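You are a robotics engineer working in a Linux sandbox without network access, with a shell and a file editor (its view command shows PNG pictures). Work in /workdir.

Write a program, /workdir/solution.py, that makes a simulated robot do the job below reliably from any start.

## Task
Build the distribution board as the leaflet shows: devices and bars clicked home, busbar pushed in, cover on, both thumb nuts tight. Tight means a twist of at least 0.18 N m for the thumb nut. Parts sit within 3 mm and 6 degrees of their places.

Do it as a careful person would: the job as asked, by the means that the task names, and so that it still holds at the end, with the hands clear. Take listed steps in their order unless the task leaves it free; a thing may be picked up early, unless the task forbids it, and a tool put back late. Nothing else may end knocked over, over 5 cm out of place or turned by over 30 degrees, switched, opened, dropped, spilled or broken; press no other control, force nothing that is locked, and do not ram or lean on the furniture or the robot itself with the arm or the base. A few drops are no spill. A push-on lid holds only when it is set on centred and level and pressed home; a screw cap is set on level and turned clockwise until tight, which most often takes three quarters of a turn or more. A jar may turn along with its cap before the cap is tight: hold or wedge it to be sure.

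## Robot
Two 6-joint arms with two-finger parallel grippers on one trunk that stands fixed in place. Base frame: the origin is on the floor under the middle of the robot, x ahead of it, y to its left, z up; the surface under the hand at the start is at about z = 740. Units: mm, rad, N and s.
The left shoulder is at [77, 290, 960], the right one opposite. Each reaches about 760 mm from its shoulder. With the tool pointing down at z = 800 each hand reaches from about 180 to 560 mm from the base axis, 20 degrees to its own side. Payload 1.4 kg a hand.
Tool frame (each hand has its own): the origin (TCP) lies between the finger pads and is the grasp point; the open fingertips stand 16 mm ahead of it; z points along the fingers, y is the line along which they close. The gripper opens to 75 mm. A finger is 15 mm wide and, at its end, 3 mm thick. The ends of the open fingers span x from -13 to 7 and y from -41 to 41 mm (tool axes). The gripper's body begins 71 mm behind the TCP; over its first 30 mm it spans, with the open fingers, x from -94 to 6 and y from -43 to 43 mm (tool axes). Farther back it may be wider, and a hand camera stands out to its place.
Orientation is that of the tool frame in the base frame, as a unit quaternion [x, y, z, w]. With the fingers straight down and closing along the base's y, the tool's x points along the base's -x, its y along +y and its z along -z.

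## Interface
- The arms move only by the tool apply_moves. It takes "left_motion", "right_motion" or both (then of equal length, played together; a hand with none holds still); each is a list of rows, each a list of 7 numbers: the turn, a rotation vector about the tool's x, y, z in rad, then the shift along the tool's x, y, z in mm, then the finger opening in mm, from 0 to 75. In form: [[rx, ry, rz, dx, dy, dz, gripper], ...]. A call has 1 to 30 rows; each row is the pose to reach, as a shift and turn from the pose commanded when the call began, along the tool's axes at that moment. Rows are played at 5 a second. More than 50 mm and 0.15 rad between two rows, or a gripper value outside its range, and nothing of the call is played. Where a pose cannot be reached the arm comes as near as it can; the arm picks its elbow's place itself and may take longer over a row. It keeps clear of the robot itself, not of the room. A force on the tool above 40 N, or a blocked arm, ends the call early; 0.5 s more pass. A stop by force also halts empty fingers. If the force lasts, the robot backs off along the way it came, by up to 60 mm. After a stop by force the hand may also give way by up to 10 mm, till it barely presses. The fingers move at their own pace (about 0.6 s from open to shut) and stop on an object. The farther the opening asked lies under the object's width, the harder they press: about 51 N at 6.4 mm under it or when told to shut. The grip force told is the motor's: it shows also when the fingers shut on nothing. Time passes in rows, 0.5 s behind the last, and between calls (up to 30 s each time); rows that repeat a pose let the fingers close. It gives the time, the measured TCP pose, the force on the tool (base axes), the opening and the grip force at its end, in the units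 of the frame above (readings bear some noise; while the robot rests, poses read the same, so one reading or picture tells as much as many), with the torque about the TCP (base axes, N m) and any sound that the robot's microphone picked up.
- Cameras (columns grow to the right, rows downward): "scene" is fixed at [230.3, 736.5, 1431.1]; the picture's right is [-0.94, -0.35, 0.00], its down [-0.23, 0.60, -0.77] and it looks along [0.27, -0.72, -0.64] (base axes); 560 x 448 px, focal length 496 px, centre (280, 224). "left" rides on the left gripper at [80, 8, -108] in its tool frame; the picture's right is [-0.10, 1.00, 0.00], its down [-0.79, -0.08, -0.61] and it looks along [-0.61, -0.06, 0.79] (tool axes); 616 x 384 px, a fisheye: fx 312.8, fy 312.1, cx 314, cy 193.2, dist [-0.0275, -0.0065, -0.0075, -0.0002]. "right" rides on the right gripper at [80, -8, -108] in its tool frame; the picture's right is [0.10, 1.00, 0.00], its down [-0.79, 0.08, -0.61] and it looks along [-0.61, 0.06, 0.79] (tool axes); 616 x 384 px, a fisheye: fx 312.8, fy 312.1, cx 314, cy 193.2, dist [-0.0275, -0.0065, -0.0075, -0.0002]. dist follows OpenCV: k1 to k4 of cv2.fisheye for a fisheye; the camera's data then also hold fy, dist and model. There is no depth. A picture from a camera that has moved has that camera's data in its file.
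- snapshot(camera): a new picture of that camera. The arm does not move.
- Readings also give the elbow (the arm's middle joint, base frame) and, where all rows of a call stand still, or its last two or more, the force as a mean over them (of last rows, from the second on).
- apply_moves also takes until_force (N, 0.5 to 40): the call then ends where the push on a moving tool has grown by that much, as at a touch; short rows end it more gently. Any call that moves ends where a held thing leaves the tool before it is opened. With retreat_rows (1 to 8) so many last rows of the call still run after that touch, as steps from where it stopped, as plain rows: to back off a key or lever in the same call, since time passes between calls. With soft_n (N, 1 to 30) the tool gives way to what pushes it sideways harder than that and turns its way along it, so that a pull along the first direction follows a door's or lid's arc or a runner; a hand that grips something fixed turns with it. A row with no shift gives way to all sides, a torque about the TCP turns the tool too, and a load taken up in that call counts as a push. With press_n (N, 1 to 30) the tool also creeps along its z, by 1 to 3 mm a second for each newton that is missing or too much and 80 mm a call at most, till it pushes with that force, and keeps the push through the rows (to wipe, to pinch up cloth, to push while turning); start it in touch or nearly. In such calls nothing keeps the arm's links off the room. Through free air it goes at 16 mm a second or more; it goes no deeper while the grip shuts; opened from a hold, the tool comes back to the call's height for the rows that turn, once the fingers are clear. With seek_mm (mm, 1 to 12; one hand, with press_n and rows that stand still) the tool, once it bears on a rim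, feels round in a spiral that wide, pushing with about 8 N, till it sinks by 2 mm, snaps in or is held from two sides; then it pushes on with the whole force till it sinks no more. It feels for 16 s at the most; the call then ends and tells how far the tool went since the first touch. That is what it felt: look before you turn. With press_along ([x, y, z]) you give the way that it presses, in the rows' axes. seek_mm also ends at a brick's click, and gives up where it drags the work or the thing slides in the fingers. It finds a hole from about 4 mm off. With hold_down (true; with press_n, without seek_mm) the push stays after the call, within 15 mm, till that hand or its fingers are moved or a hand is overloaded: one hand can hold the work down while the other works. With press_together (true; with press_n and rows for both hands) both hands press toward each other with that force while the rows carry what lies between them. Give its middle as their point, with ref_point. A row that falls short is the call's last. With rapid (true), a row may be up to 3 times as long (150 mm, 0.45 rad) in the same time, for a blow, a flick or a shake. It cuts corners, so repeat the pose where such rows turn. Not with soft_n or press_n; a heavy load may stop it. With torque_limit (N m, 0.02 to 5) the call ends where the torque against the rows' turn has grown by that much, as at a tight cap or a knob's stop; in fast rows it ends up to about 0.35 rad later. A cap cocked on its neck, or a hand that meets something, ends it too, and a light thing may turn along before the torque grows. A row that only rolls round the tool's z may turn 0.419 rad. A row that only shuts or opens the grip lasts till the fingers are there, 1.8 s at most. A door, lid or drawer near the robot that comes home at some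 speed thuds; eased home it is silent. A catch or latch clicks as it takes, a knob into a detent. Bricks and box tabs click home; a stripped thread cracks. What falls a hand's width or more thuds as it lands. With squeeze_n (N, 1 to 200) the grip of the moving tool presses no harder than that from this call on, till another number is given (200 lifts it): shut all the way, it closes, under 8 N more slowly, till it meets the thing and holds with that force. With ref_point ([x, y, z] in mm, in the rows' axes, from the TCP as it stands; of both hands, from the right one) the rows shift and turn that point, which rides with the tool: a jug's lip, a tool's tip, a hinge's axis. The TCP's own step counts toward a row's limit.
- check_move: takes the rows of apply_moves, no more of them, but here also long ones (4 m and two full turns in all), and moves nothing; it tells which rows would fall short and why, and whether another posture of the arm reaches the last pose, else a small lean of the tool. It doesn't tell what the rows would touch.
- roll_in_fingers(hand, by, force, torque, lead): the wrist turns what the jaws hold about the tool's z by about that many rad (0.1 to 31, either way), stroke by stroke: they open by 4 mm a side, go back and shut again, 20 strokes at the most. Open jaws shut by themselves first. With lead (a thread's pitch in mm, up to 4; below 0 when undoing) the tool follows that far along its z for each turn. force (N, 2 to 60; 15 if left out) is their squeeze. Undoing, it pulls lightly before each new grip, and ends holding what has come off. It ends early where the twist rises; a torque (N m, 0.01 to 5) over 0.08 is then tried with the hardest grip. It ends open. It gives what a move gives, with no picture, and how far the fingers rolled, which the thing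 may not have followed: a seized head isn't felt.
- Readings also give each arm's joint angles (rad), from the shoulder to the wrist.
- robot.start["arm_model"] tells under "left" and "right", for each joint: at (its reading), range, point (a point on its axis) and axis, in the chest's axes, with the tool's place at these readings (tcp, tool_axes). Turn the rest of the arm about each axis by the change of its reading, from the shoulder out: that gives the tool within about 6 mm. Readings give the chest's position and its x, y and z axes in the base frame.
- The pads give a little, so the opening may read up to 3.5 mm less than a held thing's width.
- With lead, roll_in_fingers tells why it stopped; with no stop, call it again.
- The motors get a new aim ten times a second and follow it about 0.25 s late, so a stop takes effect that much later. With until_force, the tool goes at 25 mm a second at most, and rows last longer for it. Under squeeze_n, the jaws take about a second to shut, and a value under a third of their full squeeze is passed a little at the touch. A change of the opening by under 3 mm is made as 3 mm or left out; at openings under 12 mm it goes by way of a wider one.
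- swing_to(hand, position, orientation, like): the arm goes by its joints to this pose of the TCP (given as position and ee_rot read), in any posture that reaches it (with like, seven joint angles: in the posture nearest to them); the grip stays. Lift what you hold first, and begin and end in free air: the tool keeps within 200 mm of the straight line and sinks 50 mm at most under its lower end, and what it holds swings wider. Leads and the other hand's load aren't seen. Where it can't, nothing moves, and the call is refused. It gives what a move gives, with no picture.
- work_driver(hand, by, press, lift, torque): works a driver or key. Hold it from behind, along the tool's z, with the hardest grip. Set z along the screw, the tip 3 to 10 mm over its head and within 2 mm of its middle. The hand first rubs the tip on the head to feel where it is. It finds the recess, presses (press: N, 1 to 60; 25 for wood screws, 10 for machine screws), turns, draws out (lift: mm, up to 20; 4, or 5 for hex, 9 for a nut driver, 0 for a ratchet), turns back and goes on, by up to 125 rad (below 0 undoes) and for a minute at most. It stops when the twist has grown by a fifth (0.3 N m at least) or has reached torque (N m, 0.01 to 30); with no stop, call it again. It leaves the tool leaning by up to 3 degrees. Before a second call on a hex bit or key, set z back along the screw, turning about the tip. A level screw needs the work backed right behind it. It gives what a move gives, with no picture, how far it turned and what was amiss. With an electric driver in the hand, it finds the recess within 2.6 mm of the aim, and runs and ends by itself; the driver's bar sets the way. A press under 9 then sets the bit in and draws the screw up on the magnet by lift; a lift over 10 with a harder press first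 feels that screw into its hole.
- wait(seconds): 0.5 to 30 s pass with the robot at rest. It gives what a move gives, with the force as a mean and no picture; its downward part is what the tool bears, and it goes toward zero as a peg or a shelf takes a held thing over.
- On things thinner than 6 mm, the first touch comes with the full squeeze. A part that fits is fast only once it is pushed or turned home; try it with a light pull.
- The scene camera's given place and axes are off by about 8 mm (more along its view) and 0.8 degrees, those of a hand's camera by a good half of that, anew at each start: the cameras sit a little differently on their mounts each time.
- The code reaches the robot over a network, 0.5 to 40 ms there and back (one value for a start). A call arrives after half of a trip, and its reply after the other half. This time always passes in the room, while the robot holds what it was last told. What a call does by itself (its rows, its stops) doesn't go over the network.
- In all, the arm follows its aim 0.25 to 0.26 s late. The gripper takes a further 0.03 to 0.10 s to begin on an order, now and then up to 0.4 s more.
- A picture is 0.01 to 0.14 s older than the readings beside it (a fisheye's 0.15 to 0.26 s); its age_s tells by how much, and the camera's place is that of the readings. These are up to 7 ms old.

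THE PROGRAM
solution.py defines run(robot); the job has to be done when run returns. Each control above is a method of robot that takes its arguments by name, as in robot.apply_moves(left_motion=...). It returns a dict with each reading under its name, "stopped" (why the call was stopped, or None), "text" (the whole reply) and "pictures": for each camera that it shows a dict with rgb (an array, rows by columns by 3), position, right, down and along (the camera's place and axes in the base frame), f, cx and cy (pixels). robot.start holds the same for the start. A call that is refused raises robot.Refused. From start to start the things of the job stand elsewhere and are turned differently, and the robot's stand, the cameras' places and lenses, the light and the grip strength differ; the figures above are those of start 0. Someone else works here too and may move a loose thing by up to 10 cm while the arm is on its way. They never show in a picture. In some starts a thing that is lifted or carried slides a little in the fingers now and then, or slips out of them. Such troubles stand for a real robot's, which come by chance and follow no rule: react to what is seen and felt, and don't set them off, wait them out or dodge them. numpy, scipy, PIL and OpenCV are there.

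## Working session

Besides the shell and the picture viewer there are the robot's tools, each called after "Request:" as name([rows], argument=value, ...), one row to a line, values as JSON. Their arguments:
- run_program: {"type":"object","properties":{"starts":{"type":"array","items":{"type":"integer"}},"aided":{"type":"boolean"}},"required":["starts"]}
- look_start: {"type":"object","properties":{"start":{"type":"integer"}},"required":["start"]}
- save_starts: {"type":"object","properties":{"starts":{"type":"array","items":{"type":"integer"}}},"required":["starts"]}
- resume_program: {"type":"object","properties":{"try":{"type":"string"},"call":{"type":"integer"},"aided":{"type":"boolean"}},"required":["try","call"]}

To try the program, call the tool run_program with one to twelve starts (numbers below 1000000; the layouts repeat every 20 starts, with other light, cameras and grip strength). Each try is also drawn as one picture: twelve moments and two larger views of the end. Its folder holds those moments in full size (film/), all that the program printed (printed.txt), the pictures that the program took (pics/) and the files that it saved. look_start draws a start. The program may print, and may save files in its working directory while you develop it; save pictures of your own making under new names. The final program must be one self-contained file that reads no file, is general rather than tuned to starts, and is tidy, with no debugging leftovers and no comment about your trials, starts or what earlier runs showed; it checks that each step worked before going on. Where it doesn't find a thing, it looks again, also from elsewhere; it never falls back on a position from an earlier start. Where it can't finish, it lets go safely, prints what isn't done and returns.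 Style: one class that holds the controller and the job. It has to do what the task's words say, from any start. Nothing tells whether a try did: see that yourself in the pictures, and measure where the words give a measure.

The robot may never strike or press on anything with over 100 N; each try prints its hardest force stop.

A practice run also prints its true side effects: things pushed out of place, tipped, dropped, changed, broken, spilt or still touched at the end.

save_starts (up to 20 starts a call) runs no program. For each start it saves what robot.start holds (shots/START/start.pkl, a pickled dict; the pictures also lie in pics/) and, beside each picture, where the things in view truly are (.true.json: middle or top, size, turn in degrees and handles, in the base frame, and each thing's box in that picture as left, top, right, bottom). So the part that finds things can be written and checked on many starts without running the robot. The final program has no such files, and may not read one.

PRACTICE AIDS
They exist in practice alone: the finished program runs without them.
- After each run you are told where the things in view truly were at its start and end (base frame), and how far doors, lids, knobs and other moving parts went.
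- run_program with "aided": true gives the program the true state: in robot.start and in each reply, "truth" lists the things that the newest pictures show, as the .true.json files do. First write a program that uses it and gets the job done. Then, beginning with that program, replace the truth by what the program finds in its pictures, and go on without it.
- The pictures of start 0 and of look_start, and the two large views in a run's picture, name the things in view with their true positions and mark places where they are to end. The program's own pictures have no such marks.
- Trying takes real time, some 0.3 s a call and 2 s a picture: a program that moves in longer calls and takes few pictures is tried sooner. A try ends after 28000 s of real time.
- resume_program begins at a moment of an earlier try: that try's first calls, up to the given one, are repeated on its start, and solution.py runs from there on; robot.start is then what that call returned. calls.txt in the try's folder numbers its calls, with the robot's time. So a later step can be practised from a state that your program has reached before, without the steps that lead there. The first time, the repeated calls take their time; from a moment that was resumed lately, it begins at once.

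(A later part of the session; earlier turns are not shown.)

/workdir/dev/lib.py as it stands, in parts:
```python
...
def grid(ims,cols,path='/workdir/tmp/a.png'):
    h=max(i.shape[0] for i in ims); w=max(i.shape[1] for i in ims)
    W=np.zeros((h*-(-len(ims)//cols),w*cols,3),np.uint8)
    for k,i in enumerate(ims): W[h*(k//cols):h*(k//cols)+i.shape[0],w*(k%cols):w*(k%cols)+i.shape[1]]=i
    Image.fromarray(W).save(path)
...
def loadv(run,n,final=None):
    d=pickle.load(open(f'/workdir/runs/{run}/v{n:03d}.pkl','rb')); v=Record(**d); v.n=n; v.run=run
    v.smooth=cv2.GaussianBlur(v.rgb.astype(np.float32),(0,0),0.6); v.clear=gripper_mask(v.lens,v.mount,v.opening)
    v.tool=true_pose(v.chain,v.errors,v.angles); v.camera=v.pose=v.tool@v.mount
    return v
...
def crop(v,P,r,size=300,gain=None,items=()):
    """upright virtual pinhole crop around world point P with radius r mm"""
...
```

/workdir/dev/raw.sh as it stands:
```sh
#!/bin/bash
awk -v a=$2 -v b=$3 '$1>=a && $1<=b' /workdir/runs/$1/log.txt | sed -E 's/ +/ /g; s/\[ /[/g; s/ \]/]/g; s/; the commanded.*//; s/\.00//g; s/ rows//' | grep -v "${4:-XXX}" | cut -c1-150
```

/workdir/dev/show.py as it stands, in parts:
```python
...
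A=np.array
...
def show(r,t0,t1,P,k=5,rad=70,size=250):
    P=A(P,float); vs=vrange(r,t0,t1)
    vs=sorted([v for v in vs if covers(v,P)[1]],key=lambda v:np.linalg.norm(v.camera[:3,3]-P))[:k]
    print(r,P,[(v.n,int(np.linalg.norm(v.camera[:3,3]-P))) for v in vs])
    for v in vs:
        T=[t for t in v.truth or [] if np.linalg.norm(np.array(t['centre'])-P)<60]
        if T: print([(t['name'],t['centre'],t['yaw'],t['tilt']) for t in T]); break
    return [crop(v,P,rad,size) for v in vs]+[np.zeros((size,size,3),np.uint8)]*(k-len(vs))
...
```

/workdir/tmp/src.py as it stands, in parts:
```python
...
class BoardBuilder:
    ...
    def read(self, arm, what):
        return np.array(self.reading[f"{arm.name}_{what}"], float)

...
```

View /workdir/runs/036_start256/film.png

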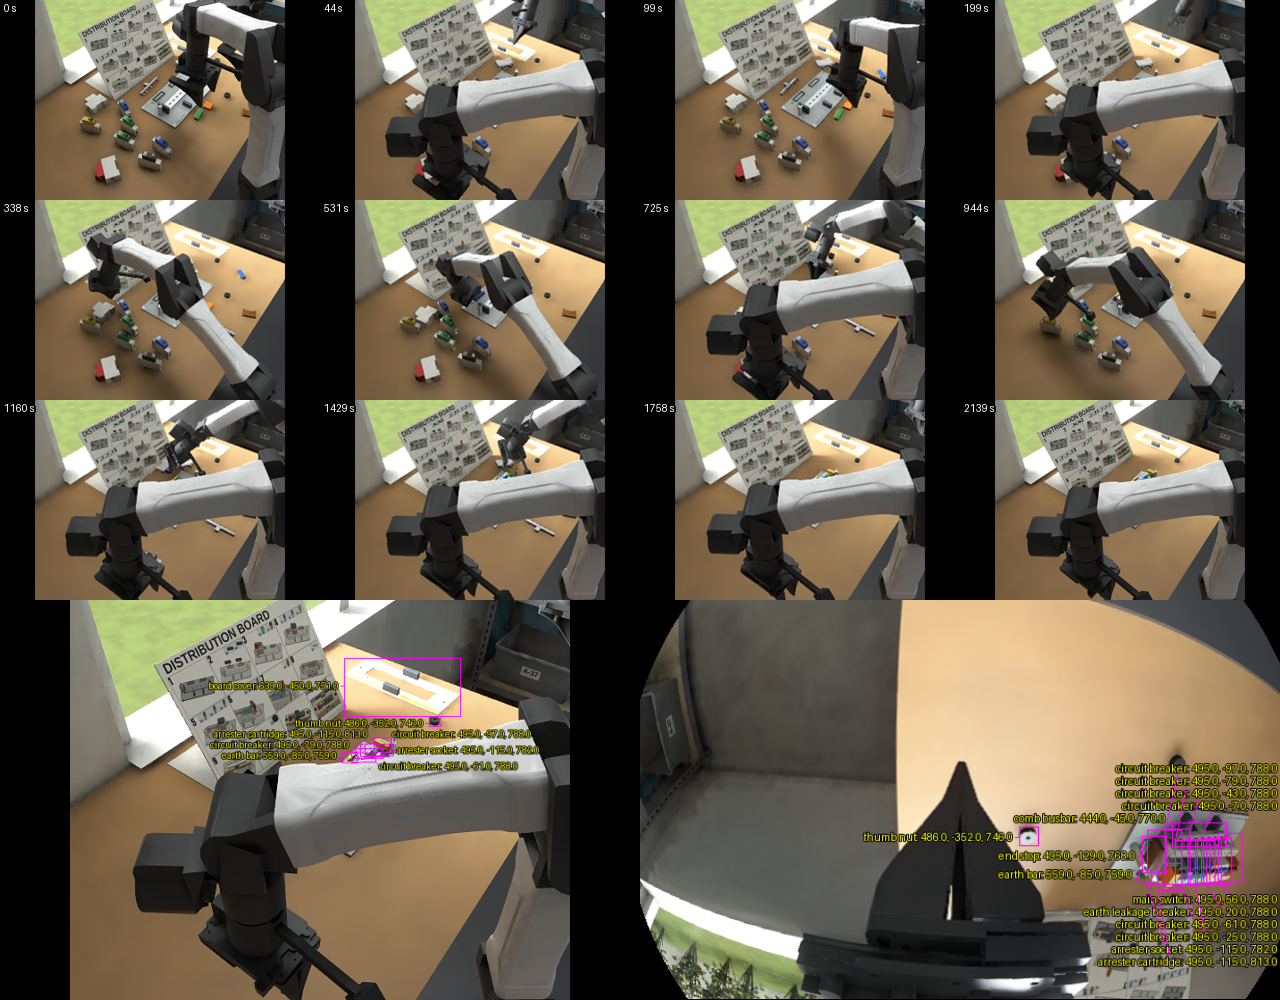

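```bash
cd /workdir; bash dev/raw.sh 036_start256 1613 1722 'servo' | cut -c1-170
```

```text
1613.7 #1291 r 3 [493.4 -111.7 857.8] err [-1.7 0.2 -5.1] F [0.7 1.1 -0.2] w 0 g 38.10 
1613.7 CHECKPOINT step 1291
1613.7 PLAN busbar left 3.10 w 16 lean 45 45 skew 0 at [279. 19. 747.] seat real 1665 cpu 183
1618.0 #1292 r 17 [252.6 -471. 974.7] err [0.2 -0.3 -0.1] F [0.9 -0.3 0.5] w 0 g 38.70 
1621.1 #1293 l 13 [329.3 36.7 818.] err [0.9 1.5 2.] F [-0.8 0.9 0.3] w 0 g 41.60 
1621.9 #1294 l 1 [328.9 36.4 818.2] err [0.5 1.1 2.2] F [-1.1 0.8 0.4] w 0 g 42.20 
1621.9 #1295 view 184 left
1621.9 refit busbar 0.72 0.97 267.50 [-2.6 2.9 0.38] 0.20
1625.3 #1296 l 14 [281.6 69.1 789.9] err [1.4 1.5 -0.7] F [1.3 -1.3 -0.3] w 25.90 g 0.10 
1626.0 #1297 l 1 [281.5 69.1 790.2] err [1.3 1.5 -0.4] F [0.8 -1.4 0.4] w 25.90 g 0 
1626.0 #1298 view 185 left
1626.0 refit busbar 0.70 0.96 193.50 [1.14 -1.72 -0.43] 0.15
1626.0 aim 0.73 1.74 1.90
1627.2 #1299 l 3 [280.9 50. 774.6] err [-0.4 1. 0.3] F [-1.2 0.4 0.2] w 25.90 g 0.10 
1628.2 #1300 l 2 [281.2 39.8 764.] err [-0.3 1.8 -0.3] F [-1. 0.9 1.1] w 25.90 g 0.10 
1628.9 #1301 l 1 [281.6 33.2 758.6] err [0.2 1.8 -0.5] F [-0.7 0.5 0.1] w 25.90 g 0 
1630.0 #1302 l 2 [281.9 33. 758.9] err [0.5 1.6 -0.2] F [0.2 0.3 -0.6] w 15.10 g 55.70 
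1631.0 #1303 l 2 [281.9 33. 758.9] err [0.5 1.6 -0.2] F [-0.8 -0.6 -0.1] w 15.10 g 56.10 
1631.9 #1304 l 2 [281.1 34. 775.2] err [-0.7 2.5 -2.3] F [0.3 -0.8 -0.2] w 15.10 g 55.80 
1636.1 #1305 l 18 [405.3 -48.1 807.9] err [2.6 2.1 1.7] F [-0.1 0.5 0.4] w 15.10 g 56.30 
1636.8 #1306 l 1 [404.6 -48.7 808.3] err [1.8 1.5 2.1] F [0.2 0. 0.] w 15.10 g 56 
1636.8 #1307 view 186 left
1636.8 grip 0.53 162.50 [-7.71 -0.08 9.34 0.24 7.56 0.23]
1636.8 local board 0.48 893.50 [-0.2 -0.94 0.27 -0.25 -0.04 -0.03]
1638.6 #1308 l 4 [420.2 -48.6 795.8] err [0.7 1.6 0.3] F [0.1 -0.6 -0.4] w 15.10 g 56.40 
1639.3 #1309 l 1 [419.3 -48.9 795.8] err [0.3 2.5 0.5] F [0.5 0.6 -0.5] w 15.10 g 56 
1640.1 #1310 l 1 [421.8 -52. 795.4] err [0.8 0.3 5.] F [-1.8 2. 1.6] w 15.10 g 55.80 
1640.8 #1311 l 1 [423.2 -51.3 795.4] err [1.8 -0.2 8.2] F [-0.6 0.4 2.6] w 15.10 g 55.80 
1641.5 #1312 l 1 [425. -51.6 794.8] err [3.9 -1.2 10.9] F [-1.1 1. 2.4] w 15.10 g 55.50 
1642.3 #1313 l 1 [425.7 -51.3 794.7] err [5.7 -1.9 13.5] F [-1.5 0.7 4.6] w 15.10 g 55.70 
1643.0 #1314 l 1 [425.6 -51.4 794.3] err [6.8 -2.8 15.8] F [-0.9 1.4 3.2] w 15.10 g 55.50 
1643.7 #1315 l 1 [426.1 -51.3 794.2] err [8. -3.5 18.1] F [-1.5 2.3 4.2] w 15.10 g 55.90 
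1644.5 #1316 l 1 [426.5 -51.5 794.5] err [9. -4.5 20.8] F [-2. 0.2 5.9] w 15.10 g 56.50 
1645.2 #1317 l 1 [426.7 -51.5 794.1] err [9.7 -5.4 22.9] F [-2.2 1.4 6.7] w 15.10 g 55.70 
1645.9 #1318 l 1 [427.2 -51.7 794.] err [10.5 -6.5 25.1] F [-0.8 1.1 7.7] w 15.10 g 56 
1646.7 #1319 l 1 [427.3 -51.6 793.7] err [10.6 -7.3 26.4] F [-2.5 1.7 6.6] w 15.10 g 56 
1647.4 #1320 l 1 [427.9 -51.4 794.2] err [8.8 -7.8 27.4] F [-3.4 1.2 7.2] w 15.10 g 55.80 
1648.1 #1321 l 1 [428.5 -51.2 793.9] err [5.9 -7.7 27.] F [-5.2 3.1 8.2] w 15.10 g 55.80 
1648.8 #1322 l 1 [429.2 -50.8 794.1] err [-0.2 -7.2 27.2] F [-7.8 2.4 9.4] w 15.10 g 56.10 
1650.0 #1323 l 3 [431.6 -49.1 794.7] err [-35.9 -2.9 8.] F [-15.1 4. 10.9] w 15.10 g 56.30 
1650.0 SHORT 7.12
1650.0 CHECKPOINT in 1323
1650.0 SHORT 7.12 False
1651.6 #1324 l 5 [427.7 -51.8 794.] err [13.9 -7.3 22.7] F [-0.5 -0.4 5.1] w 15.10 g 55.80 
1653.6 #1325 l 7 [423.7 -51.9 817.6] err [8.5 -1.5 13.6] F [-0.5 -0.5 3.3] w 15.10 g 56.10 
1654.3 #1326 l 1 [423.8 -51.9 817.6] err [8.5 -1.5 13.5] F [-0.6 0. 2.3] w 15.10 g 55.70 
1654.3 #1327 view 187 left
1654.3 grip 0.65 152 [8.16 -0. -7.1 -0.25 -6.53 0.01]
1654.3 local board 0.44 866.50 [1.05 -1.73 -0.17 -0.15 -0.17 -0.15]
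1656.2 #1328 l 4 [421.9 -53.4 812.8] err [14.5 -2.3 16.2] F [0.1 -1.2 4.5] w 15.10 g 56 
1657.1 #1329 l 2 [418.8 -53.7 811.9] err [21.9 -4.8 26.1] F [0.1 -0.3 4.9] w 15.10 g 56.60 
1658.0 #1330 l 1 [417.5 -53.6 811.3] err [26.9 -8.6 34.3] F [0.9 0.8 7.] w 15.10 g 56.10 
1658.7 #1331 l 1 [417.5 -53.9 811.] err [29.6 -11.4 40.6] F [-1.3 -0.3 7.9] w 15.10 g 55.90 
1659.5 #1332 l 1 [418.5 -54.1 810.] err [30.3 -13.7 48.3] F [-1.9 1.7 11.6] w 15.10 g 55.60 
1660.2 #1333 l 1 [419.3 -52.9 809.7] err [30.9 -16.8 50.2] F [-2.2 2.2 11.1] w 15.10 g 56.10 
1660.9 #1334 l 1 [419.8 -52.4 809.7] err [30.8 -19.1 51.3] F [-3.4 1.1 12.] w 15.10 g 55.50 
1661.7 #1335 l 1 [420.2 -52. 809.5] err [29.9 -20.3 51.4] F [-4.1 0.5 12.1] w 15.10 g 55.90 
1662.4 #1336 l 1 [420.2 -52. 809.4] err [27.4 -20.1 50.3] F [-3.5 1.3 12.3] w 15.10 g 55.90 
1663.1 #1337 l 1 [421.6 -52.1 809.6] err [25.4 -20. 49.1] F [-4.3 2.6 10.1] w 15.10 g 56 
1663.9 #1338 l 1 [422.8 -52.3 809.8] err [24.9 -20.1 48.7] F [-4.3 1.6 11.4] w 15.10 g 56.10 
1664.6 #1339 l 1 [423.3 -52.4 809.9] err [24.4 -20.4 48.8] F [-4.2 0.3 11.6] w 15.10 g 56 
1665.3 #1340 l 1 [423.4 -52.3 810.1] err [24.2 -21. 49.6] F [-4.1 0.9 11.4] w 15.10 g 55.50 
1666.0 #1341 l 1 [423.4 -52.3 810.1] err [24.5 -22.5 50.7] F [-4.7 0.5 11.6] w 15.10 g 55.70 
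1666.8 #1342 l 1 [424.2 -52.3 809.9] err [23.5 -23.8 51.4] F [-4.6 0.8 14.3] w 15.10 g 55.90 
1667.5 #1343 l 1 [425. -51.9 810.3] err [20.2 -22.8 50.7] F [-5.5 1.5 12.2] w 15.10 g 55.80 
1668.2 #1344 l 1 [426.4 -51.7 810.7] err [16. -22.3 50.8] F [-7.9 2.6 14.] w 15.10 g 56.10 
1669.2 #1345 l 2 [429.1 -50.1 811.6] err [-13.8 -17.1 33.2] F [-15.2 3.9 16.4] w 15.10 g 56.10 
1669.2 SHORT -3.35
1669.2 CHECKPOINT in 1345
1670.1 #1346 l 2 [430.1 -49.1 812.] err [-33.6 -16. 18.6] F [-18.4 1.6 14.8] w 15.10 g 55.40 
1670.1 PUSH 9 [-1.93 4.41 21.11 2.07 -0.09 0.89]
1671.2 #1347 l 3 [427.6 -51.5 811.1] err [0.8 -19.6 43.2] F [-10.2 3. 15.4] w 15.10 g 56.30 
1671.2 SHORT -1.71 False
1672.2 #1348 l 2 [427.3 -51.8 813.3] err [4.2 -9.9 17.8] F [-3.1 0.1 5.1] w 15.10 g 55.70 
1673.7 #1349 l 2 [426.6 -51.9 812.8] err [3.5 -10. 17.3] F [-0.2 0.4 0.3] w 25.90 g 0.10 
1674.8 #1350 l 3 [388.7 -32.1 813.9] err [1.4 0.9 -1.3] F [1.5 -1.2 -0.4] w 25.90 g 0 
1675.6 #1351 l 1 [388.7 -32.1 813.6] err [1.4 0.9 -1.6] F [-0.8 0.4 -0.9] w 25.90 g 0 
1675.6 #1352 view 188 left
1675.6 local board 0.50 890 [0.97 -1.64 0.73 0.05 -0.18 -0.19]
1675.6 INSPECT busbar 0.36 169 [0.55 -3.97 -2.7 0.36 -1.42 1.24]
1675.6 CHECKPOINT step 1352
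1675.6 PLAN busbar right 1.98 w 16 lean 50.36 50 skew 0 at [442. -43. 772.] seat real 1723 cpu 185
1680.1 #1353 l 15 [252.5 470.9 977.8] err [0.7 -1.6 0.2] F [-0.7 -1.2 -1.2] w 25.90 g 0.10 
1683.2 #1354 r 13 [459.2 -49. 854.7] err [0.9 1.1 1.5] F [-3.8 -2.2 0.] w 0 g 38.40 
1684.0 #1355 r 1 [459.2 -48.3 855.1] err [0.9 1.7 1.8] F [-0.7 -0.4 0.3] w 0 g 38.40 
1684.0 #1356 view 189 right
1684.0 refit busbar 0.38 -0.03 192.50 [-3.35 -3.76 -3.46] 4.04
1687.2 #1357 r 11 [385. -45.5 806.3] err [-0.3 2.3 2.1] F [-0.5 -1.7 0.9] w 25.90 g 0.10 
1687.9 #1358 r 1 [385. -45.7 806.3] err [-0.3 2. 1.9] F [0.4 0. 0.2] w 25.90 g 0.10 
1687.9 #1359 view 190 right
1687.9 refit busbar 0.37 0.19 140 [0.63 -0.06 3.86] 3.34
1687.9 aim 0.19 0.86 6.02
1689.3 #1360 r 2 [403.7 -47.1 796.1] err [-1.9 0.5 0.1] F [-0.9 -1.2 -0.1] w 25.90 g 0 
1690.1 #1361 r 1 [406.2 -47.5 796.1] err [-0.8 0.4 0.2] F [-0.8 -0.4 0.6] w 25.90 g 0.10 
1691.0 #1362 r 2 [416.9 -46.1 788.4] err [-0.3 1.1 1.6] F [0.2 0.7 0.5] w 25.90 g 0.10 
1691.8 #1363 r 1 [421.1 -47.5 780.3] err [-1.8 -0.3 -0.4] F [-1.2 -0.5 0.4] w 25.90 g 0.10 
1692.6 #1364 r 1 [422.1 -46.4 780.8] err [-1.6 0. -1.] F [-0.2 0.3 0.1] w 25.90 g 0 
1693.7 #1365 r 2 [422.1 -46.4 780.9] err [-1.6 0. -0.9] F [-0.3 0. 1.2] w 0 g 43.10 
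1694.6 #1366 r 2 [422.1 -46.4 780.9] err [-1.6 0. -0.9] F [0.4 0.2 -0.2] w 0 g 42.90 
1694.6 LOST busbar 0.0 16
1695.3 #1367 r 1 [422.2 -46.3 781.] err [-0.7 0.1 -0.2] F [-0.3 0. 0.4] w 0 g 43.20 
1696.5 #1368 r 2 [422.2 -46.4 781.] err [-0.7 0. -0.2] F [-0.3 0.2 0.4] w 25.90 g 0 
1697.8 #1369 r 4 [390. -48.9 808.6] err [0.6 -0.3 -2.1] F [2.2 0.8 -1.5] w 25.90 g 0 
1697.8 CHECKPOINT step 1369
1697.8 SEARCH 0 ['busbar']
1701.4 #1370 r 15 [405.9 -106.9 887.3] err [-0.2 -1.2 0.2] F [-2. 1.1 -0.8] w 0 g 42.90 
1702.1 #1371 r 1 [405.7 -107.2 887.2] err [-0.4 -1.4 0.1] F [-0.9 0.1 -0.1] w 0 g 43.50 
1702.1 #1372 view 191 right
1703.5 #1373 r 4 [378.7 -136.1 869.2] err [0.4 -0.2 -1.4] F [1. -0.2 -0.4] w 0 g 43.60 
1704.2 #1374 r 1 [378.6 -136.1 869.1] err [0.2 -0.1 -1.4] F [0.8 0.6 0.] w 0 g 43.30 
1704.2 #1375 view 192 right
1706.0 #1376 r 6 [395.5 -49.7 858.3] err [-1.5 -0.2 0.2] F [-0.1 -0.7 -0.7] w 0 g 43.10 
1706.7 #1377 r 1 [395.6 -49.8 858.4] err [-1.3 -0.3 0.3] F [0.3 -0.7 0.2] w 0 g 43.40 
1706.7 #1378 view 193 right
1712.1 #1379 r 24 [386.2 0.4 879.5] err [-0.6 0.3 -1.9] F [-1. -2.7 0.3] w 0 g 42.70 
1713.5 #1380 r 4 [381.8 30.6 876.6] err [-0. -0.6 -0.4] F [-0.6 -1.5 0.1] w 0 g 43 
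1714.2 #1381 r 1 [381.8 30.4 876.7] err [-0. -0.8 -0.3] F [0.2 -0.1 0.6] w 0 g 43 
1714.2 #1382 view 194 right
1716.4 #1383 r 8 [408.9 -66.5 891.6] err [0.7 0.7 -2.3] F [1.4 0.6 0.] w 0 g 43.10 
1717.1 #1384 r 1 [409. -66.6 891.4] err [0.7 0.6 -2.4] F [0.7 0.2 -0.1] w 0 g 43.20 
1717.1 #1385 view 195 right
1718.9 #1386 r 6 [408.2 -114.6 874.3] err [0.4 0.3 -2.4] F [0.1 0.6 -0.2] w 0 g 43.70 
1719.7 #1387 r 1 [408.2 -114.6 874.2] err [0.4 0.2 -2.4] F [0.1 0.1 -0.1] w 0 g 43.40 
1719.7 #1388 view 196 right
1719.7 HUNT [439.17 -47.69 772.83] False
1719.7 SEARCH 1 ['busbar']
```

```bash
cd /workdir; cat src/n_find.py src/f_hunt.py; cat dev/show.py dev/dlib.py | head -80
```

```text
    # ---- finding the parts

    def missing(self):
        """The sorts of the parts that are still needed and whose places are not known."""
        sorts = [sort for sort, _ in LEAFLET[len(self.mounted):]]
        for part in self.loose + [arm.held for arm in self.arms if arm.held]:
            sorts.remove(part.sort)
        return sorts

    def needed(self):
        """The loose parts that would do for the leaflet's next step."""
        return [part for part in self.loose if part.sort is LEAFLET[len(self.mounted)][0]]

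    def lose(self, part):
        self.loose = [other for other in self.loose if other is not part]
        self.lost.append(part)
        self.unsure = True

    def readiest_arms(self):
        return sorted(self.arms, key=lambda arm: arm.parked)

    def survey(self, arm, variant=0):
        """Takes pictures of an arm's half of the table from all sides; each variant does so from other places."""
        for x, y, heading, lean in STATIONS:
            tool = (shift(x, y * arm.side, TABLE_TOP + 200) @ turn(Z, heading * arm.side + (0, 35, -35)[variant])
                    @ turn(Y, lean) @ DOWN)
            if self.travel(arm, motor_angles(arm.chain, arm.errors, tool), 0):
                yield self.snap(arm)

    def circle(self, arms, spot, count, nearness=1.0):
        """Takes some pictures of a spot on the table from several sides."""
        target = np.array([*spot[:2], TABLE_TOP + PLATE])
        headings = [(arm, unit((target - arm.chain.foot) * (1, 1, 0))) for arm in arms]
        views = (self.look_at(arm, target, x * outward + y * arm.side * np.cross(Z, outward) - Z, nearness * distance)
                 for arm, outward in headings for x, y, distance in LOOKS)
        return itertools.islice(filter(None, views), count)

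    def confirm(self, part):
        """Looks at the places where a part's mark may be, till it is clear which way round the part lies."""
        marks = [part.pose @ flip @ part.sort.mark.pose for flip in part.sort.mark.flips] if part.sort.mark else []
        for swing, mark in itertools.product((0, 50, -50), marks):
            margin = identify(part, [part.sort], self.things(without=part))
            self.log("confirm", part.sort.name, margin)  # dev
            if margin > 0.45:
                break
            direction = carry(turn(Z, swing), -mark[:3, 2]) - Z
            for arm in self.readiest_arms() if mark[2, 2] > -0.5 else ():
                view = self.look_at(arm, mark[:3, 3], direction, 220)
                if view:
                    part.sights.append((view, self.refit(part, view).pose))
                    break

    def search(self, views, places):
        """Checks the known parts that some views show, and looks for the missing ones: those that rest on the table
        wherever the views reach, and those that lie any other way near some poses."""
        for view in views:
            view.camera = true_pose(view.arm.chain, view.arm.errors, view.angles) @ view.arm.mount
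        maps = np.array([paint_maps(views, layer) for layer in range(12)])
        if self.outline is None:
            self.outline, self.leaflet = table_outline(maps), (LEAFLET_STAND, find_leaflet(maps))
        for part in self.loose:
            if len(views_of(views, middle_of(part), 3)) == 3 and credit(examine(part, views, self.things(without=part))) < 0.33:
                self.log("GONE", part.sort.name, middle_of(part))  # dev
                self.lose(part)
        count = len(self.loose)
        self.loose += detect(views, maps, self.outline, self.missing(), [self.leaflet] + self.things())
        for place in places:
            if self.missing() and len(views_of(views, place[:3, 3] * (1, 1, 0) + TABLE_TOP * Z, 3)) == 3:
                fallen = detect_fallen(views, self.missing(), place, [self.leaflet] + self.things(), self.outline)
                self.log("HUNT", place[:3, 3], fallen is not None)  # dev
                self.loose += [fallen] if fallen else []
        self.lost = [part for part in self.lost if part.sort in self.missing()]
        self.unsure = bool(self.missing())
        for part in self.loose[count:]:
            self.confirm(part)
            part.sights, part.cleared = [], False
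            self.log("FOUND", part.sort.name, middle_of(part), part.pose[2, :3], part.edges, part.colours)  # dev

    def look_closer(self, views, visited):
        """While parts are missing, adds pictures of a few places where something unknown seems to lie, and searches there."""
        for _ in range(3):
            spots = odd_spots(views, [self.leaflet] + self.things(), self.outline) if self.missing() else ()
            spot = next((spot for spot in spots if all(np.linalg.norm(spot - other) > 40 for other in visited)), None)
            if spot is None:
                break
            self.log("ODD", spot)  # dev
            visited.append(spot)
            views += self.circle(sorted(self.arms, key=lambda arm: -arm.side * spot[1]), spot, 5, 0.8)
            self.search(views, [shift(*spot)])

    def look_round(self):
        """Calibrates both arms on the board, and finds the parts."""
        views = []
        for arm in self.arms:
            self.park(arm)
        for arm in self.arms:
            self.find_mount(arm)
            views += [view for view in self.circle([arm], self.board[:3, 3], 6) if self.sight_board(view)]
            views += self.survey(arm)
        self.log("SURVEYED")  # dev
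        self.search(views, [])
        self.look_closer(views, [])

    def find_missing(self):
        """Looks for a lost part, first where it was and then all over; a part that is needed now is sought the longest."""
        views, visited, arms = [], [], self.readiest_arms()
        rounds = [self.circle(arms, middle_of(part), 6, 0.8) for part in self.lost[-1:]]
        rounds += [itertools.chain(self.circle([arm], self.board[:3, 3], 4), self.survey(arm, variant))
                   for variant in range(3) for arm in arms]
        for number, pictures in enumerate(rounds):
            if self.unsure and number < 3 or not self.needed():
                self.log("SEARCH", number, [sort.name for sort in self.missing()])  # dev
                views += pictures
                if views:
                    self.search(views, [part.pose @ shift(*part.sort.middle) for part in reversed(self.lost)])
                    self.look_closer(views, visited)
        self.unsure = False
# ---------------------------------------------------------------- finding a part that fell and may lie any way

DICE = np.random.default_rng(0)


def skin(form, count=120):
    """Spots spread evenly over the outside of a shape, about its middle, with their normals and paints."""
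    areas = (form.half.prod(1)[:, None] / form.half).ravel()
    index, axis = np.divmod(DICE.choice(len(areas), 6 * count, p=areas / areas.sum()), 3)
    local = DICE.uniform(-1, 1, (len(index), 3))
    outward = np.sign(local) * np.eye(3)[axis]
    local = np.where(outward, outward, local) * form.half[index]
    points, normals = (np.einsum("nij,nj->ni", form.axes[index], vectors) for vectors in (local, outward))
    points += form.centre[index]
    outside = np.flatnonzero(gaps(form, points + 0.05 * normals).min(1) > 0)[:count]
    return Record(points=np.float32(points[outside] - (form.low + form.high) / 2), normals=np.float32(normals[outside]),
                  paints=form.paint[index[outside]])


def surprises(view, known, outline):
    """At every other pixel: the range of the known things, how much better than they each paint explains the colour,
    and where the table should be bare. The leaflet and what lies beyond the table may look any way."""
    tone = tones(view.smooth[::2, ::2])
    directions = rays(view.lens, np.stack(np.indices(tone.shape[:2])[::-1], -1).reshape(-1, 2) * 2)
    scene = known + [(TABLE, np.eye(4))]
    reach, paint, _, owner = cast_scene([(form, inverse(view.camera) @ pose) for form, pose in scene], directions)
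    modelled = (np.array([form is not LEAFLET_STAND for form, _ in scene] + [False])[owner] & view.clear[::2, ::2].ravel()
                & (within(outline, carry(view.camera, directions * np.minimum(reach, 2 * FAR)[:, None])) > 5))
    reach, paint, modelled = (values.reshape(tone.shape[:2]) for values in (reach, paint, modelled))
    chances = np.array([likelihood(tone, k, SHADE, MIXED, FULL) for k in range(len(PAINTS))])
    expected = np.max([np.maximum(chance, likelihood(tone, k, DIM)) * ndimage.maximum_filter(paint == k, 3)
                       for k, chance in enumerate(chances)], 0)
    return Record(view=view, tone=tone, reach=reach, gains=np.float32(np.log((chances + 2) / (expected + 2)) * modelled),
                  bare=ndimage.minimum_filter(modelled & (paint == 0), 9))


def odd_spots(views, known, outline):
    """Places where the table should be bare, but where the views agree on sharp edges; the clearest first."""
    votes, count = np.zeros(GRID.shape[:2]), np.ones(GRID.shape[:2])
    for picture in (surprises(view, known, outline) for view in views):
        change = np.linalg.norm(ndimage.morphological_gradient(picture.tone, (3, 3, 1)), axis=-1)
        sharp = picture.bare & (change > 0.35 + np.median(change))
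        pixels, shown = covers(picture.view, GRID + LAYER * Z)
        votes += shown * sample(np.float32(ndimage.maximum_filter(sharp, 5)), pixels / 2)
        count += shown * sample(np.float32(picture.bare), pixels / 2)
    oddness = ndimage.gaussian_filter(np.minimum(votes / count, 1), 2)
    while oddness.max() > 0.45:
        spot = GRID[least(-oddness)]
        yield spot
        oddness[np.linalg.norm(GRID - spot, axis=-1) < 70] = 0


def hunt(pictures, sort, last, known):
    """Likely poses of a part that lies on or among known things, from a pose near which its middle may be."""
    spots, corner = skin(sort.form), np.array([*last[:2, 3] - 300, TABLE_TOP])
    floor = TABLE_TOP + heights(known, corner + 2 * np.indices((300, 300, 1)).reshape(3, -1).T).reshape(300, 300)

    def merits(poses):
        """Lets poses of the part's middle down till they touch, and tells how well they explain the views; flat is likelier."""
        turns = np.float32(poses[:, :3, :3].transpose(0, 2, 1))
        points, normals = spots.points @ turns + np.float32(poses[:, None, :3, 3]), spots.normals @ turns
        cells = np.clip((points - corner) // 2, 0, 299).astype(int)
        rise = (floor[cells[..., 0], cells[..., 1]] - points[..., 2]).max(1)
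        poses[:, 2, 3] += rise
        points[..., 2] += rise[:, None]
        total = 0
        for picture in pictures:
            sight = points - np.float32(picture.view.camera[:3, 3])
            reach = np.linalg.norm(sight, axis=-1)
            pixels = np.round(project(picture.view.lens, sight @ np.float32(picture.view.camera[:3, :3])) / 2).astype(int)
            row, column = (np.clip(pixels[..., 1 - k], 0, picture.reach.shape[k] - 1) for k in (0, 1))
            facing = np.maximum(-dot(normals, sight), 0) / reach * (reach < picture.reach[row, column] + 8)
            total += (facing * picture.gains[spots.paints, row, column]).mean(1)
        return total / len(pictures) + 0.2 * (poses[:, 2, :3] ** 6).max(1)

    def scattered(poses, count, millimetres, radians):
        poses = np.repeat(poses, count, 0)
        steps = DICE.normal(size=(len(poses), 5)) * (np.arange(len(poses)) % count > 0)[:, None]
        poses[:, :2, 3] += millimetres * steps[:, :2]
        poses[:, :3, :3] = Rotation.from_rotvec(radians * steps[:, 2:]).as_matrix() @ poses[:, :3, :3]
        return poses

    def best(poses, count):
        return poses[merits(poses).argsort()[::-1][:count]]

    poses = best(np.vstack([scattered(last[None], 4000, millimetres, 3) for millimetres in (30, 90)]), 100)
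    for millimetres in (15, 8):
        poses = best(scattered(poses, 40, millimetres, 3), 100)
    poses = np.vstack([poses[:30], best(scattered(last[None], 2000, 20, 0.25), 6)])
    for scale in 0.78 ** np.arange(12):
        families = scattered(poses, 60, 7 * scale, 0.45 * scale)
        poses = families[merits(families).reshape(-1, 60).argmax(1) + 60 * np.arange(len(poses))]
    poses, chosen = best(poses, len(poses)), []
    level = np.array([frame(stance[:3, :3], poses[0, :3, 3]) for stance in sort.stances])
    for pose in np.vstack([best(level, 3), poses]) @ shift(*-sort.middle):
        if not any(np.less(apart(pose @ twin, other), (8, 20)).all() for other in chosen for twin in sort.twins):
            chosen.append(pose)
    return chosen[:10]


def detect_fallen(views, sorts, last, known, outline):
    """A part of one of some sorts that lies, in any pose, near a pose where its middle may be, or None."""
    pictures = [surprises(view, known, outline) for view in views_of(views, last[:3, 3] * (1, 1, 0) + TABLE_TOP * Z, 6)]
    guesses = []
    for sort in distinct(sorts):
        for pose in hunt(pictures, sort, last, known):
            fit = fit_pose(views_of(views, carry(pose, sort.middle), 6), sort.form, pose, (8, 6, 4, 3, 3), known,
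                           firmness(shift(*sort.middle), 5, 10))
            guesses.append(examine(Record(sort=sort, pose=fit.pose), views, known))
    SEEN.extend(guesses)  # dev
    solids = solids_of(known + [(TABLE, np.eye(4))])
    found = max(guesses, key=lambda guess: guess.gain * guess.edges
                * (gaps(solids, carry(guess.pose, guess.sort.form.points[::3])).min() > -4))
    identify(found, SORTS, known)
    if found.sort is BUSBAR and found.pose[2, 2] < 0:  # it looks the same from above and below
        found.pose = found.pose @ shift(z=BUSBAR.form.high[2]) @ turn(Y, 180)
    found = examine(found, views, known)
    return found if credit(found) > CREDIBLE and found.sort in sorts else None
exec(open('/workdir/dev/dlib.py').read())
A=np.array
def vrange(r,t0,t1):
    a,b=view_at(r,t0),view_at(r,t1)
    vs=[loadv(r,n) for n in range(a+1,b+1)]
    for v in vs: v.smooth=balanced(v.rgb,v.clear)
    return vs
def show(r,t0,t1,P,k=5,rad=70,size=250):
    P=A(P,float); vs=vrange(r,t0,t1)
    vs=sorted([v for v in vs if covers(v,P)[1]],key=lambda v:np.linalg.norm(v.camera[:3,3]-P))[:k]
    print(r,P,[(v.n,int(np.linalg.norm(v.camera[:3,3]-P))) for v in vs])
    for v in vs:
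        T=[t for t in v.truth or [] if np.linalg.norm(np.array(t['centre'])-P)<60]
        if T: print([(t['name'],t['centre'],t['yaw'],t['tilt']) for t in T]); break
    return [crop(v,P,rad,size) for v in vs]+[np.zeros((size,size,3),np.uint8)]*(k-len(vs))
def known_of(v,without=None):
    return [(BOARD,v.board)]+[(SORT[k].form,v.board@s) for k,s in v.mounted]+[(SORT[k].form,p) for k,p in v.loose]
def cp_before(r,t):
    n=None
    for l in open(f'/workdir/runs/{r}/log.txt'):
        w=l.split()
        if float(w[0])>t: break
        if w[1]=='CHECKPOINT' and w[2]=='step': n=int(w[3])
    b=loadcp(r,n)[0]; b.log=lambda *a:None
    return b
def fixcp(b):
    b.leaflet=(LEAFLET_STAND,b.leaflet[1]); b.log=lambda *a:None
    return b
def drop_events(r):
    """(time, checkpoint call, view numbers of the first circle) for each loss"""
    L=[l.split() for l in open(f'/workdir/runs/{r}/log.txt')]; out=[]
    for i,w in enumerate(L):
        if w[1]!='LOST': continue
        j=next((k for k in range(i,len(L)) if L[k][1:3]==['CHECKPOINT','step']),None)
        if j is None or L[j+1][1]!='SEARCH': continue
        ns=[]
        for k in range(j+2,len(L)):
            if not L[k][1].startswith('#') and L[k][1] not in('board','NO','SEARCH'): break
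            if L[k][2]=='view': ns.append(int(L[k][3]))
        out.append((float(w[0]),int(L[j][3]),ns))
    return out
def bviews(r,ns):
    vs=[loadv(r,n) for n in ns]
    for v in vs: v.smooth=balanced(v.rgb,v.clear)
    return vs
exec(open('/workdir/dev/lib.py').read()); exec(open('/workdir/dev/truthpose.py').read())
BOARDS=json.load(open('/workdir/tmp/boards.json'))
def survey_set(run,n=None):
    """views of a survey with the final calibration, board, truth parts in the program's frame"""
    if n is None:
        n=0
        for l in open(f'/workdir/runs/{run}/log.txt'):
            if 'gauge' in l or 'SURVEYED' in l: break
            n+=' view ' in l
    views=[loadv(run,k) for k in range(n)]
    last={v.hand:v for v in views}; fin=views[-1]; errors={fin.hand:fin.errors,('left' if fin.hand=='right' else 'right'):fin.other[1]}
    keep=[]; seen={}
    for v in views:
        seen[v.hand]=seen.get(v.hand,0)+1
        if seen[v.hand]<=2: continue
        v.errors=errors[v.hand]; v.camera=v.pose=true_pose(v.chain,v.errors,v.angles)@v.mount; keep.append(v)
    key=int(run.split('start')[1])%20; B=BOARDS[str(key)]; gauge=fin.board@inverse(shift(B[0],B[1],748)@turn(Z,B[2]))
    parts=parts_from_truth(json.load(open(f'/workdir/shots/{key}/pics/000_scene.true.json'))['things'])
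    for p in parts: p.pose=gauge@p.pose
    return keep,fin.board,parts
SETS=['030_start101','029_start102','029_start103','029_start104','030_start105','030_start106','030_start108','030_start109','030_start112','030_start114','030_start116','016_start0','016_start10','016_start11','016_start13']
def near_views(views,P,k=6,far=480):
    c=[(np.linalg.norm(v.camera[:3,3]-P),v) for v in views if in_sight(v,project(v.lens,carry(inverse(v.camera),P)))]
    return [v for d,v in sorted(c,key=lambda e:e[0])[:k] if d<far]
def true_parts(run):
    return [Record(sort=SORT[k],pose=P) for k,P in pickle.load(open('/workdir/tmp/refined.pkl','rb'))[run]]
def bset(run):
    views,board,_=survey_set(run)
    for v in views: v.smooth=balanced(v.rgb,v.clear)
    return views,board
def cached_maps(run,views,fresh=False):
    f='/workdir/tmp/maps_%s.npy'%run
    if fresh or not os.path.exists(f): np.save(f,np.array([paint_maps(views,l) for l in range(12)]).astype(np.float16))
    return np.load(f).astype(np.float32)
```

```bash
cd /workdir; cat dev/lib.py | head -70; cat > tmp/v1.py <<'E'
exec(open('/workdir/dev/show.py').read())
r='036_start256'
ims=[]
for n in (185,186,187,188,189,190,191,192,193,194,195,196):
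    v=loadv(r,n)
    P=A([285,15,747.]) if n==185 else A([440,-45,780.])
    ims.append(crop(v,P,85,340))
grid(ims,4)
E
python tmp/v1.py
```

```text
import glob, pickle, json, sys, os, re
from PIL import Image
sys.path.insert(0,'/workdir/dev'); import build as _b
open('/workdir/tmp/src.py','w').write(_b.source()); exec(compile(_b.source(),'/workdir/tmp/src.py','exec'))
np.set_printoptions(precision=2,suppress=True,linewidth=200)
def campose(p):
    T=np.eye(4); R=np.array([p['right'],p['down'],p['along']],float).T; u,_,v=np.linalg.svd(R); T[:3,:3]=u@v; T[:3,3]=p['position']; return T
def oldlog(run):
    out=[]
    for tag,c,r,cmd,last in pickle.load(open(f'/workdir/runs/{run}/log.pkl','rb')):
        if c=='scene': continue
        p=r['pictures'][c]
        T=np.eye(4); T[:3,:3]=Rotation.from_quat(last[c+'_ee_rot']).as_matrix(); T[:3,3]=last[c+'_position']
        out.append(Record(hand=c,rgb=p['rgb'],lens=lens_of(p),pose=campose(p),tool=T,q=np.array(last[c+'_joint angles'])[[0,1,3,4,5,6]],width=last[c+'_width'],truth=r.get('truth'),last=last))
    return out
def zoom(rgb,boxx,sc,path,grid=20,gain=1.0,pts=()):
    x0,y0,x1,y1=boxx
    im=cv2.resize(np.clip(rgb[y0:y1,x0:x1]*gain,0,255).astype(np.uint8),None,fx=sc,fy=sc,interpolation=cv2.INTER_CUBIC)
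    for P,col in pts:
        for u,v in P: cv2.circle(im,(int(((u-x0+.5)*sc-.5)*16),int(((v-y0+.5)*sc-.5)*16)),14,col,-1,cv2.LINE_AA,4)
    if grid:
        for x in range(-(-x0//grid)*grid,x1,grid): cv2.line(im,(int((x-x0+.5)*sc),0),(int((x-x0+.5)*sc),8),(255,255,0)); cv2.putText(im,str(x),(int((x-x0)*sc)-8,20),0,0.35,(255,255,0))
        for y in range(-(-y0//grid)*grid,y1,grid): cv2.line(im,(0,int((y-y0+.5)*sc)),(8,int((y-y0+.5)*sc)),(255,255,0)); cv2.putText(im,str(y),(10,int((y-y0)*sc)+5),0,0.35,(255,255,0))
    if path: Image.fromarray(im).save(path)
    return im
def prep(v,mount=None):
    v.smooth=cv2.GaussianBlur(v.rgb.astype(np.float32),(0,0),0.6)
    v.mount=inverse(v.tool)@v.pose if mount is None else mount
    v.clear=gripper_mask(v.lens,v.mount,v.width)
    if mount is None: v.clear=cv2.erode(v.clear.astype(np.uint8),np.ones((1,1)))>0; dark=cv2.dilate((~v.clear).astype(np.uint8),np.ones((41,41)))>0; v.clear=~dark
    return v
def fit1(v,form,pose,reaches=(12,8,5,3,2,2),others=(),prior=None):
    for r in reaches:
        e=visible_edges(v,form,pose,others)
        J,o,w=edge_terms(v,form,pose,e,r)
        x=np.zeros(6)
        for k in range(5):
            W=w*robust(J@x-o,max(r/2,0.8)*(1.5 if k<2 else 1))
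            x=np.linalg.solve((J.T*W)@J+np.diag([1e-3]*3+[100]*3),(J.T*W)@o)
        pose=pose@twist(x)
    return pose,(W.sum()/max(e.trust.sum(),1e-6),len(W),np.sqrt((W*(J@x-o)**2).sum()/W.sum()))
def overlay(v,items,boxx=None,sc=2,gain=1.2):
    pts=[]
    for i,(form,pose) in enumerate(items):
        e=visible_edges(v,form,pose,items[:i]+items[i+1:])
        P=project(v.lens,carry(pose,form.points[e.index])); pts.append((np.array([615,383])-P,(255,0,255) if i%2==0 else (0,255,255)))
    return zoom(v.rgb[::-1,::-1],boxx or (0,0,616,384),sc,None,grid=0,gain=gain,pts=pts)
def grid(ims,cols,path='/workdir/tmp/a.png'):
    h=max(i.shape[0] for i in ims); w=max(i.shape[1] for i in ims)
    W=np.zeros((h*-(-len(ims)//cols),w*cols,3),np.uint8)
    for k,i in enumerate(ims): W[h*(k//cols):h*(k//cols)+i.shape[0],w*(k%cols):w*(k%cols)+i.shape[1]]=i
    Image.fromarray(W).save(path)
def refine(pieces,obs,iters=4,fixed=(),show=True,reach=3,others=None):
    """obs: list of [view,pose]; adjusts box faces. fixed: list of (box,face) held."""
    pieces=[[p[0],p[1].copy(),p[2].copy()] for p in pieces]; nb=len(pieces)*6; n=nb+6*len(obs)
    for it in range(iters):
        F=shape(pieces); Js=[];os_=[];ws=[]
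        for k,(v,P) in enumerate(obs):
            e=visible_edges(v,F,P,others[k] if others else ()); J,o,w=edge_terms(v,F,P,e,reach if it<iters-1 else 2)
            if not len(o): continue
            A=np.zeros((len(o),n)); A[:,nb+6*k:nb+6*k+6]=J; s=F.source[e.index]
            for c in (1,2):
                ax=F.axes[s[:,0],:,s[:,c]//2]; A[np.arange(len(o)),s[:,0]*6+s[:,c]]=(J[:,:3]*ax).sum(1)
            Js.append(A);os_.append(o);ws.append(w)
        A=np.vstack(Js);o=np.concatenate(os_);w=np.concatenate(ws); x=np.zeros(n)
        pr=np.r_[np.full(nb,1.5),np.tile([1e-3]*3+[10]*3,len(obs))]
        for b,f in fixed: pr[b*6+f]=1e6
        for k in range(6):
            W=w*robust(A@x-o,2.0 if k<3 else 1.0); H=(A.T*W)@A; x=np.linalg.solve(H+np.diag(pr),(A.T*W)@o)
        for k in range(len(obs)): obs[k][1]=obs[k][1]@twist(x[nb+6*k:nb+6*k+6])
```

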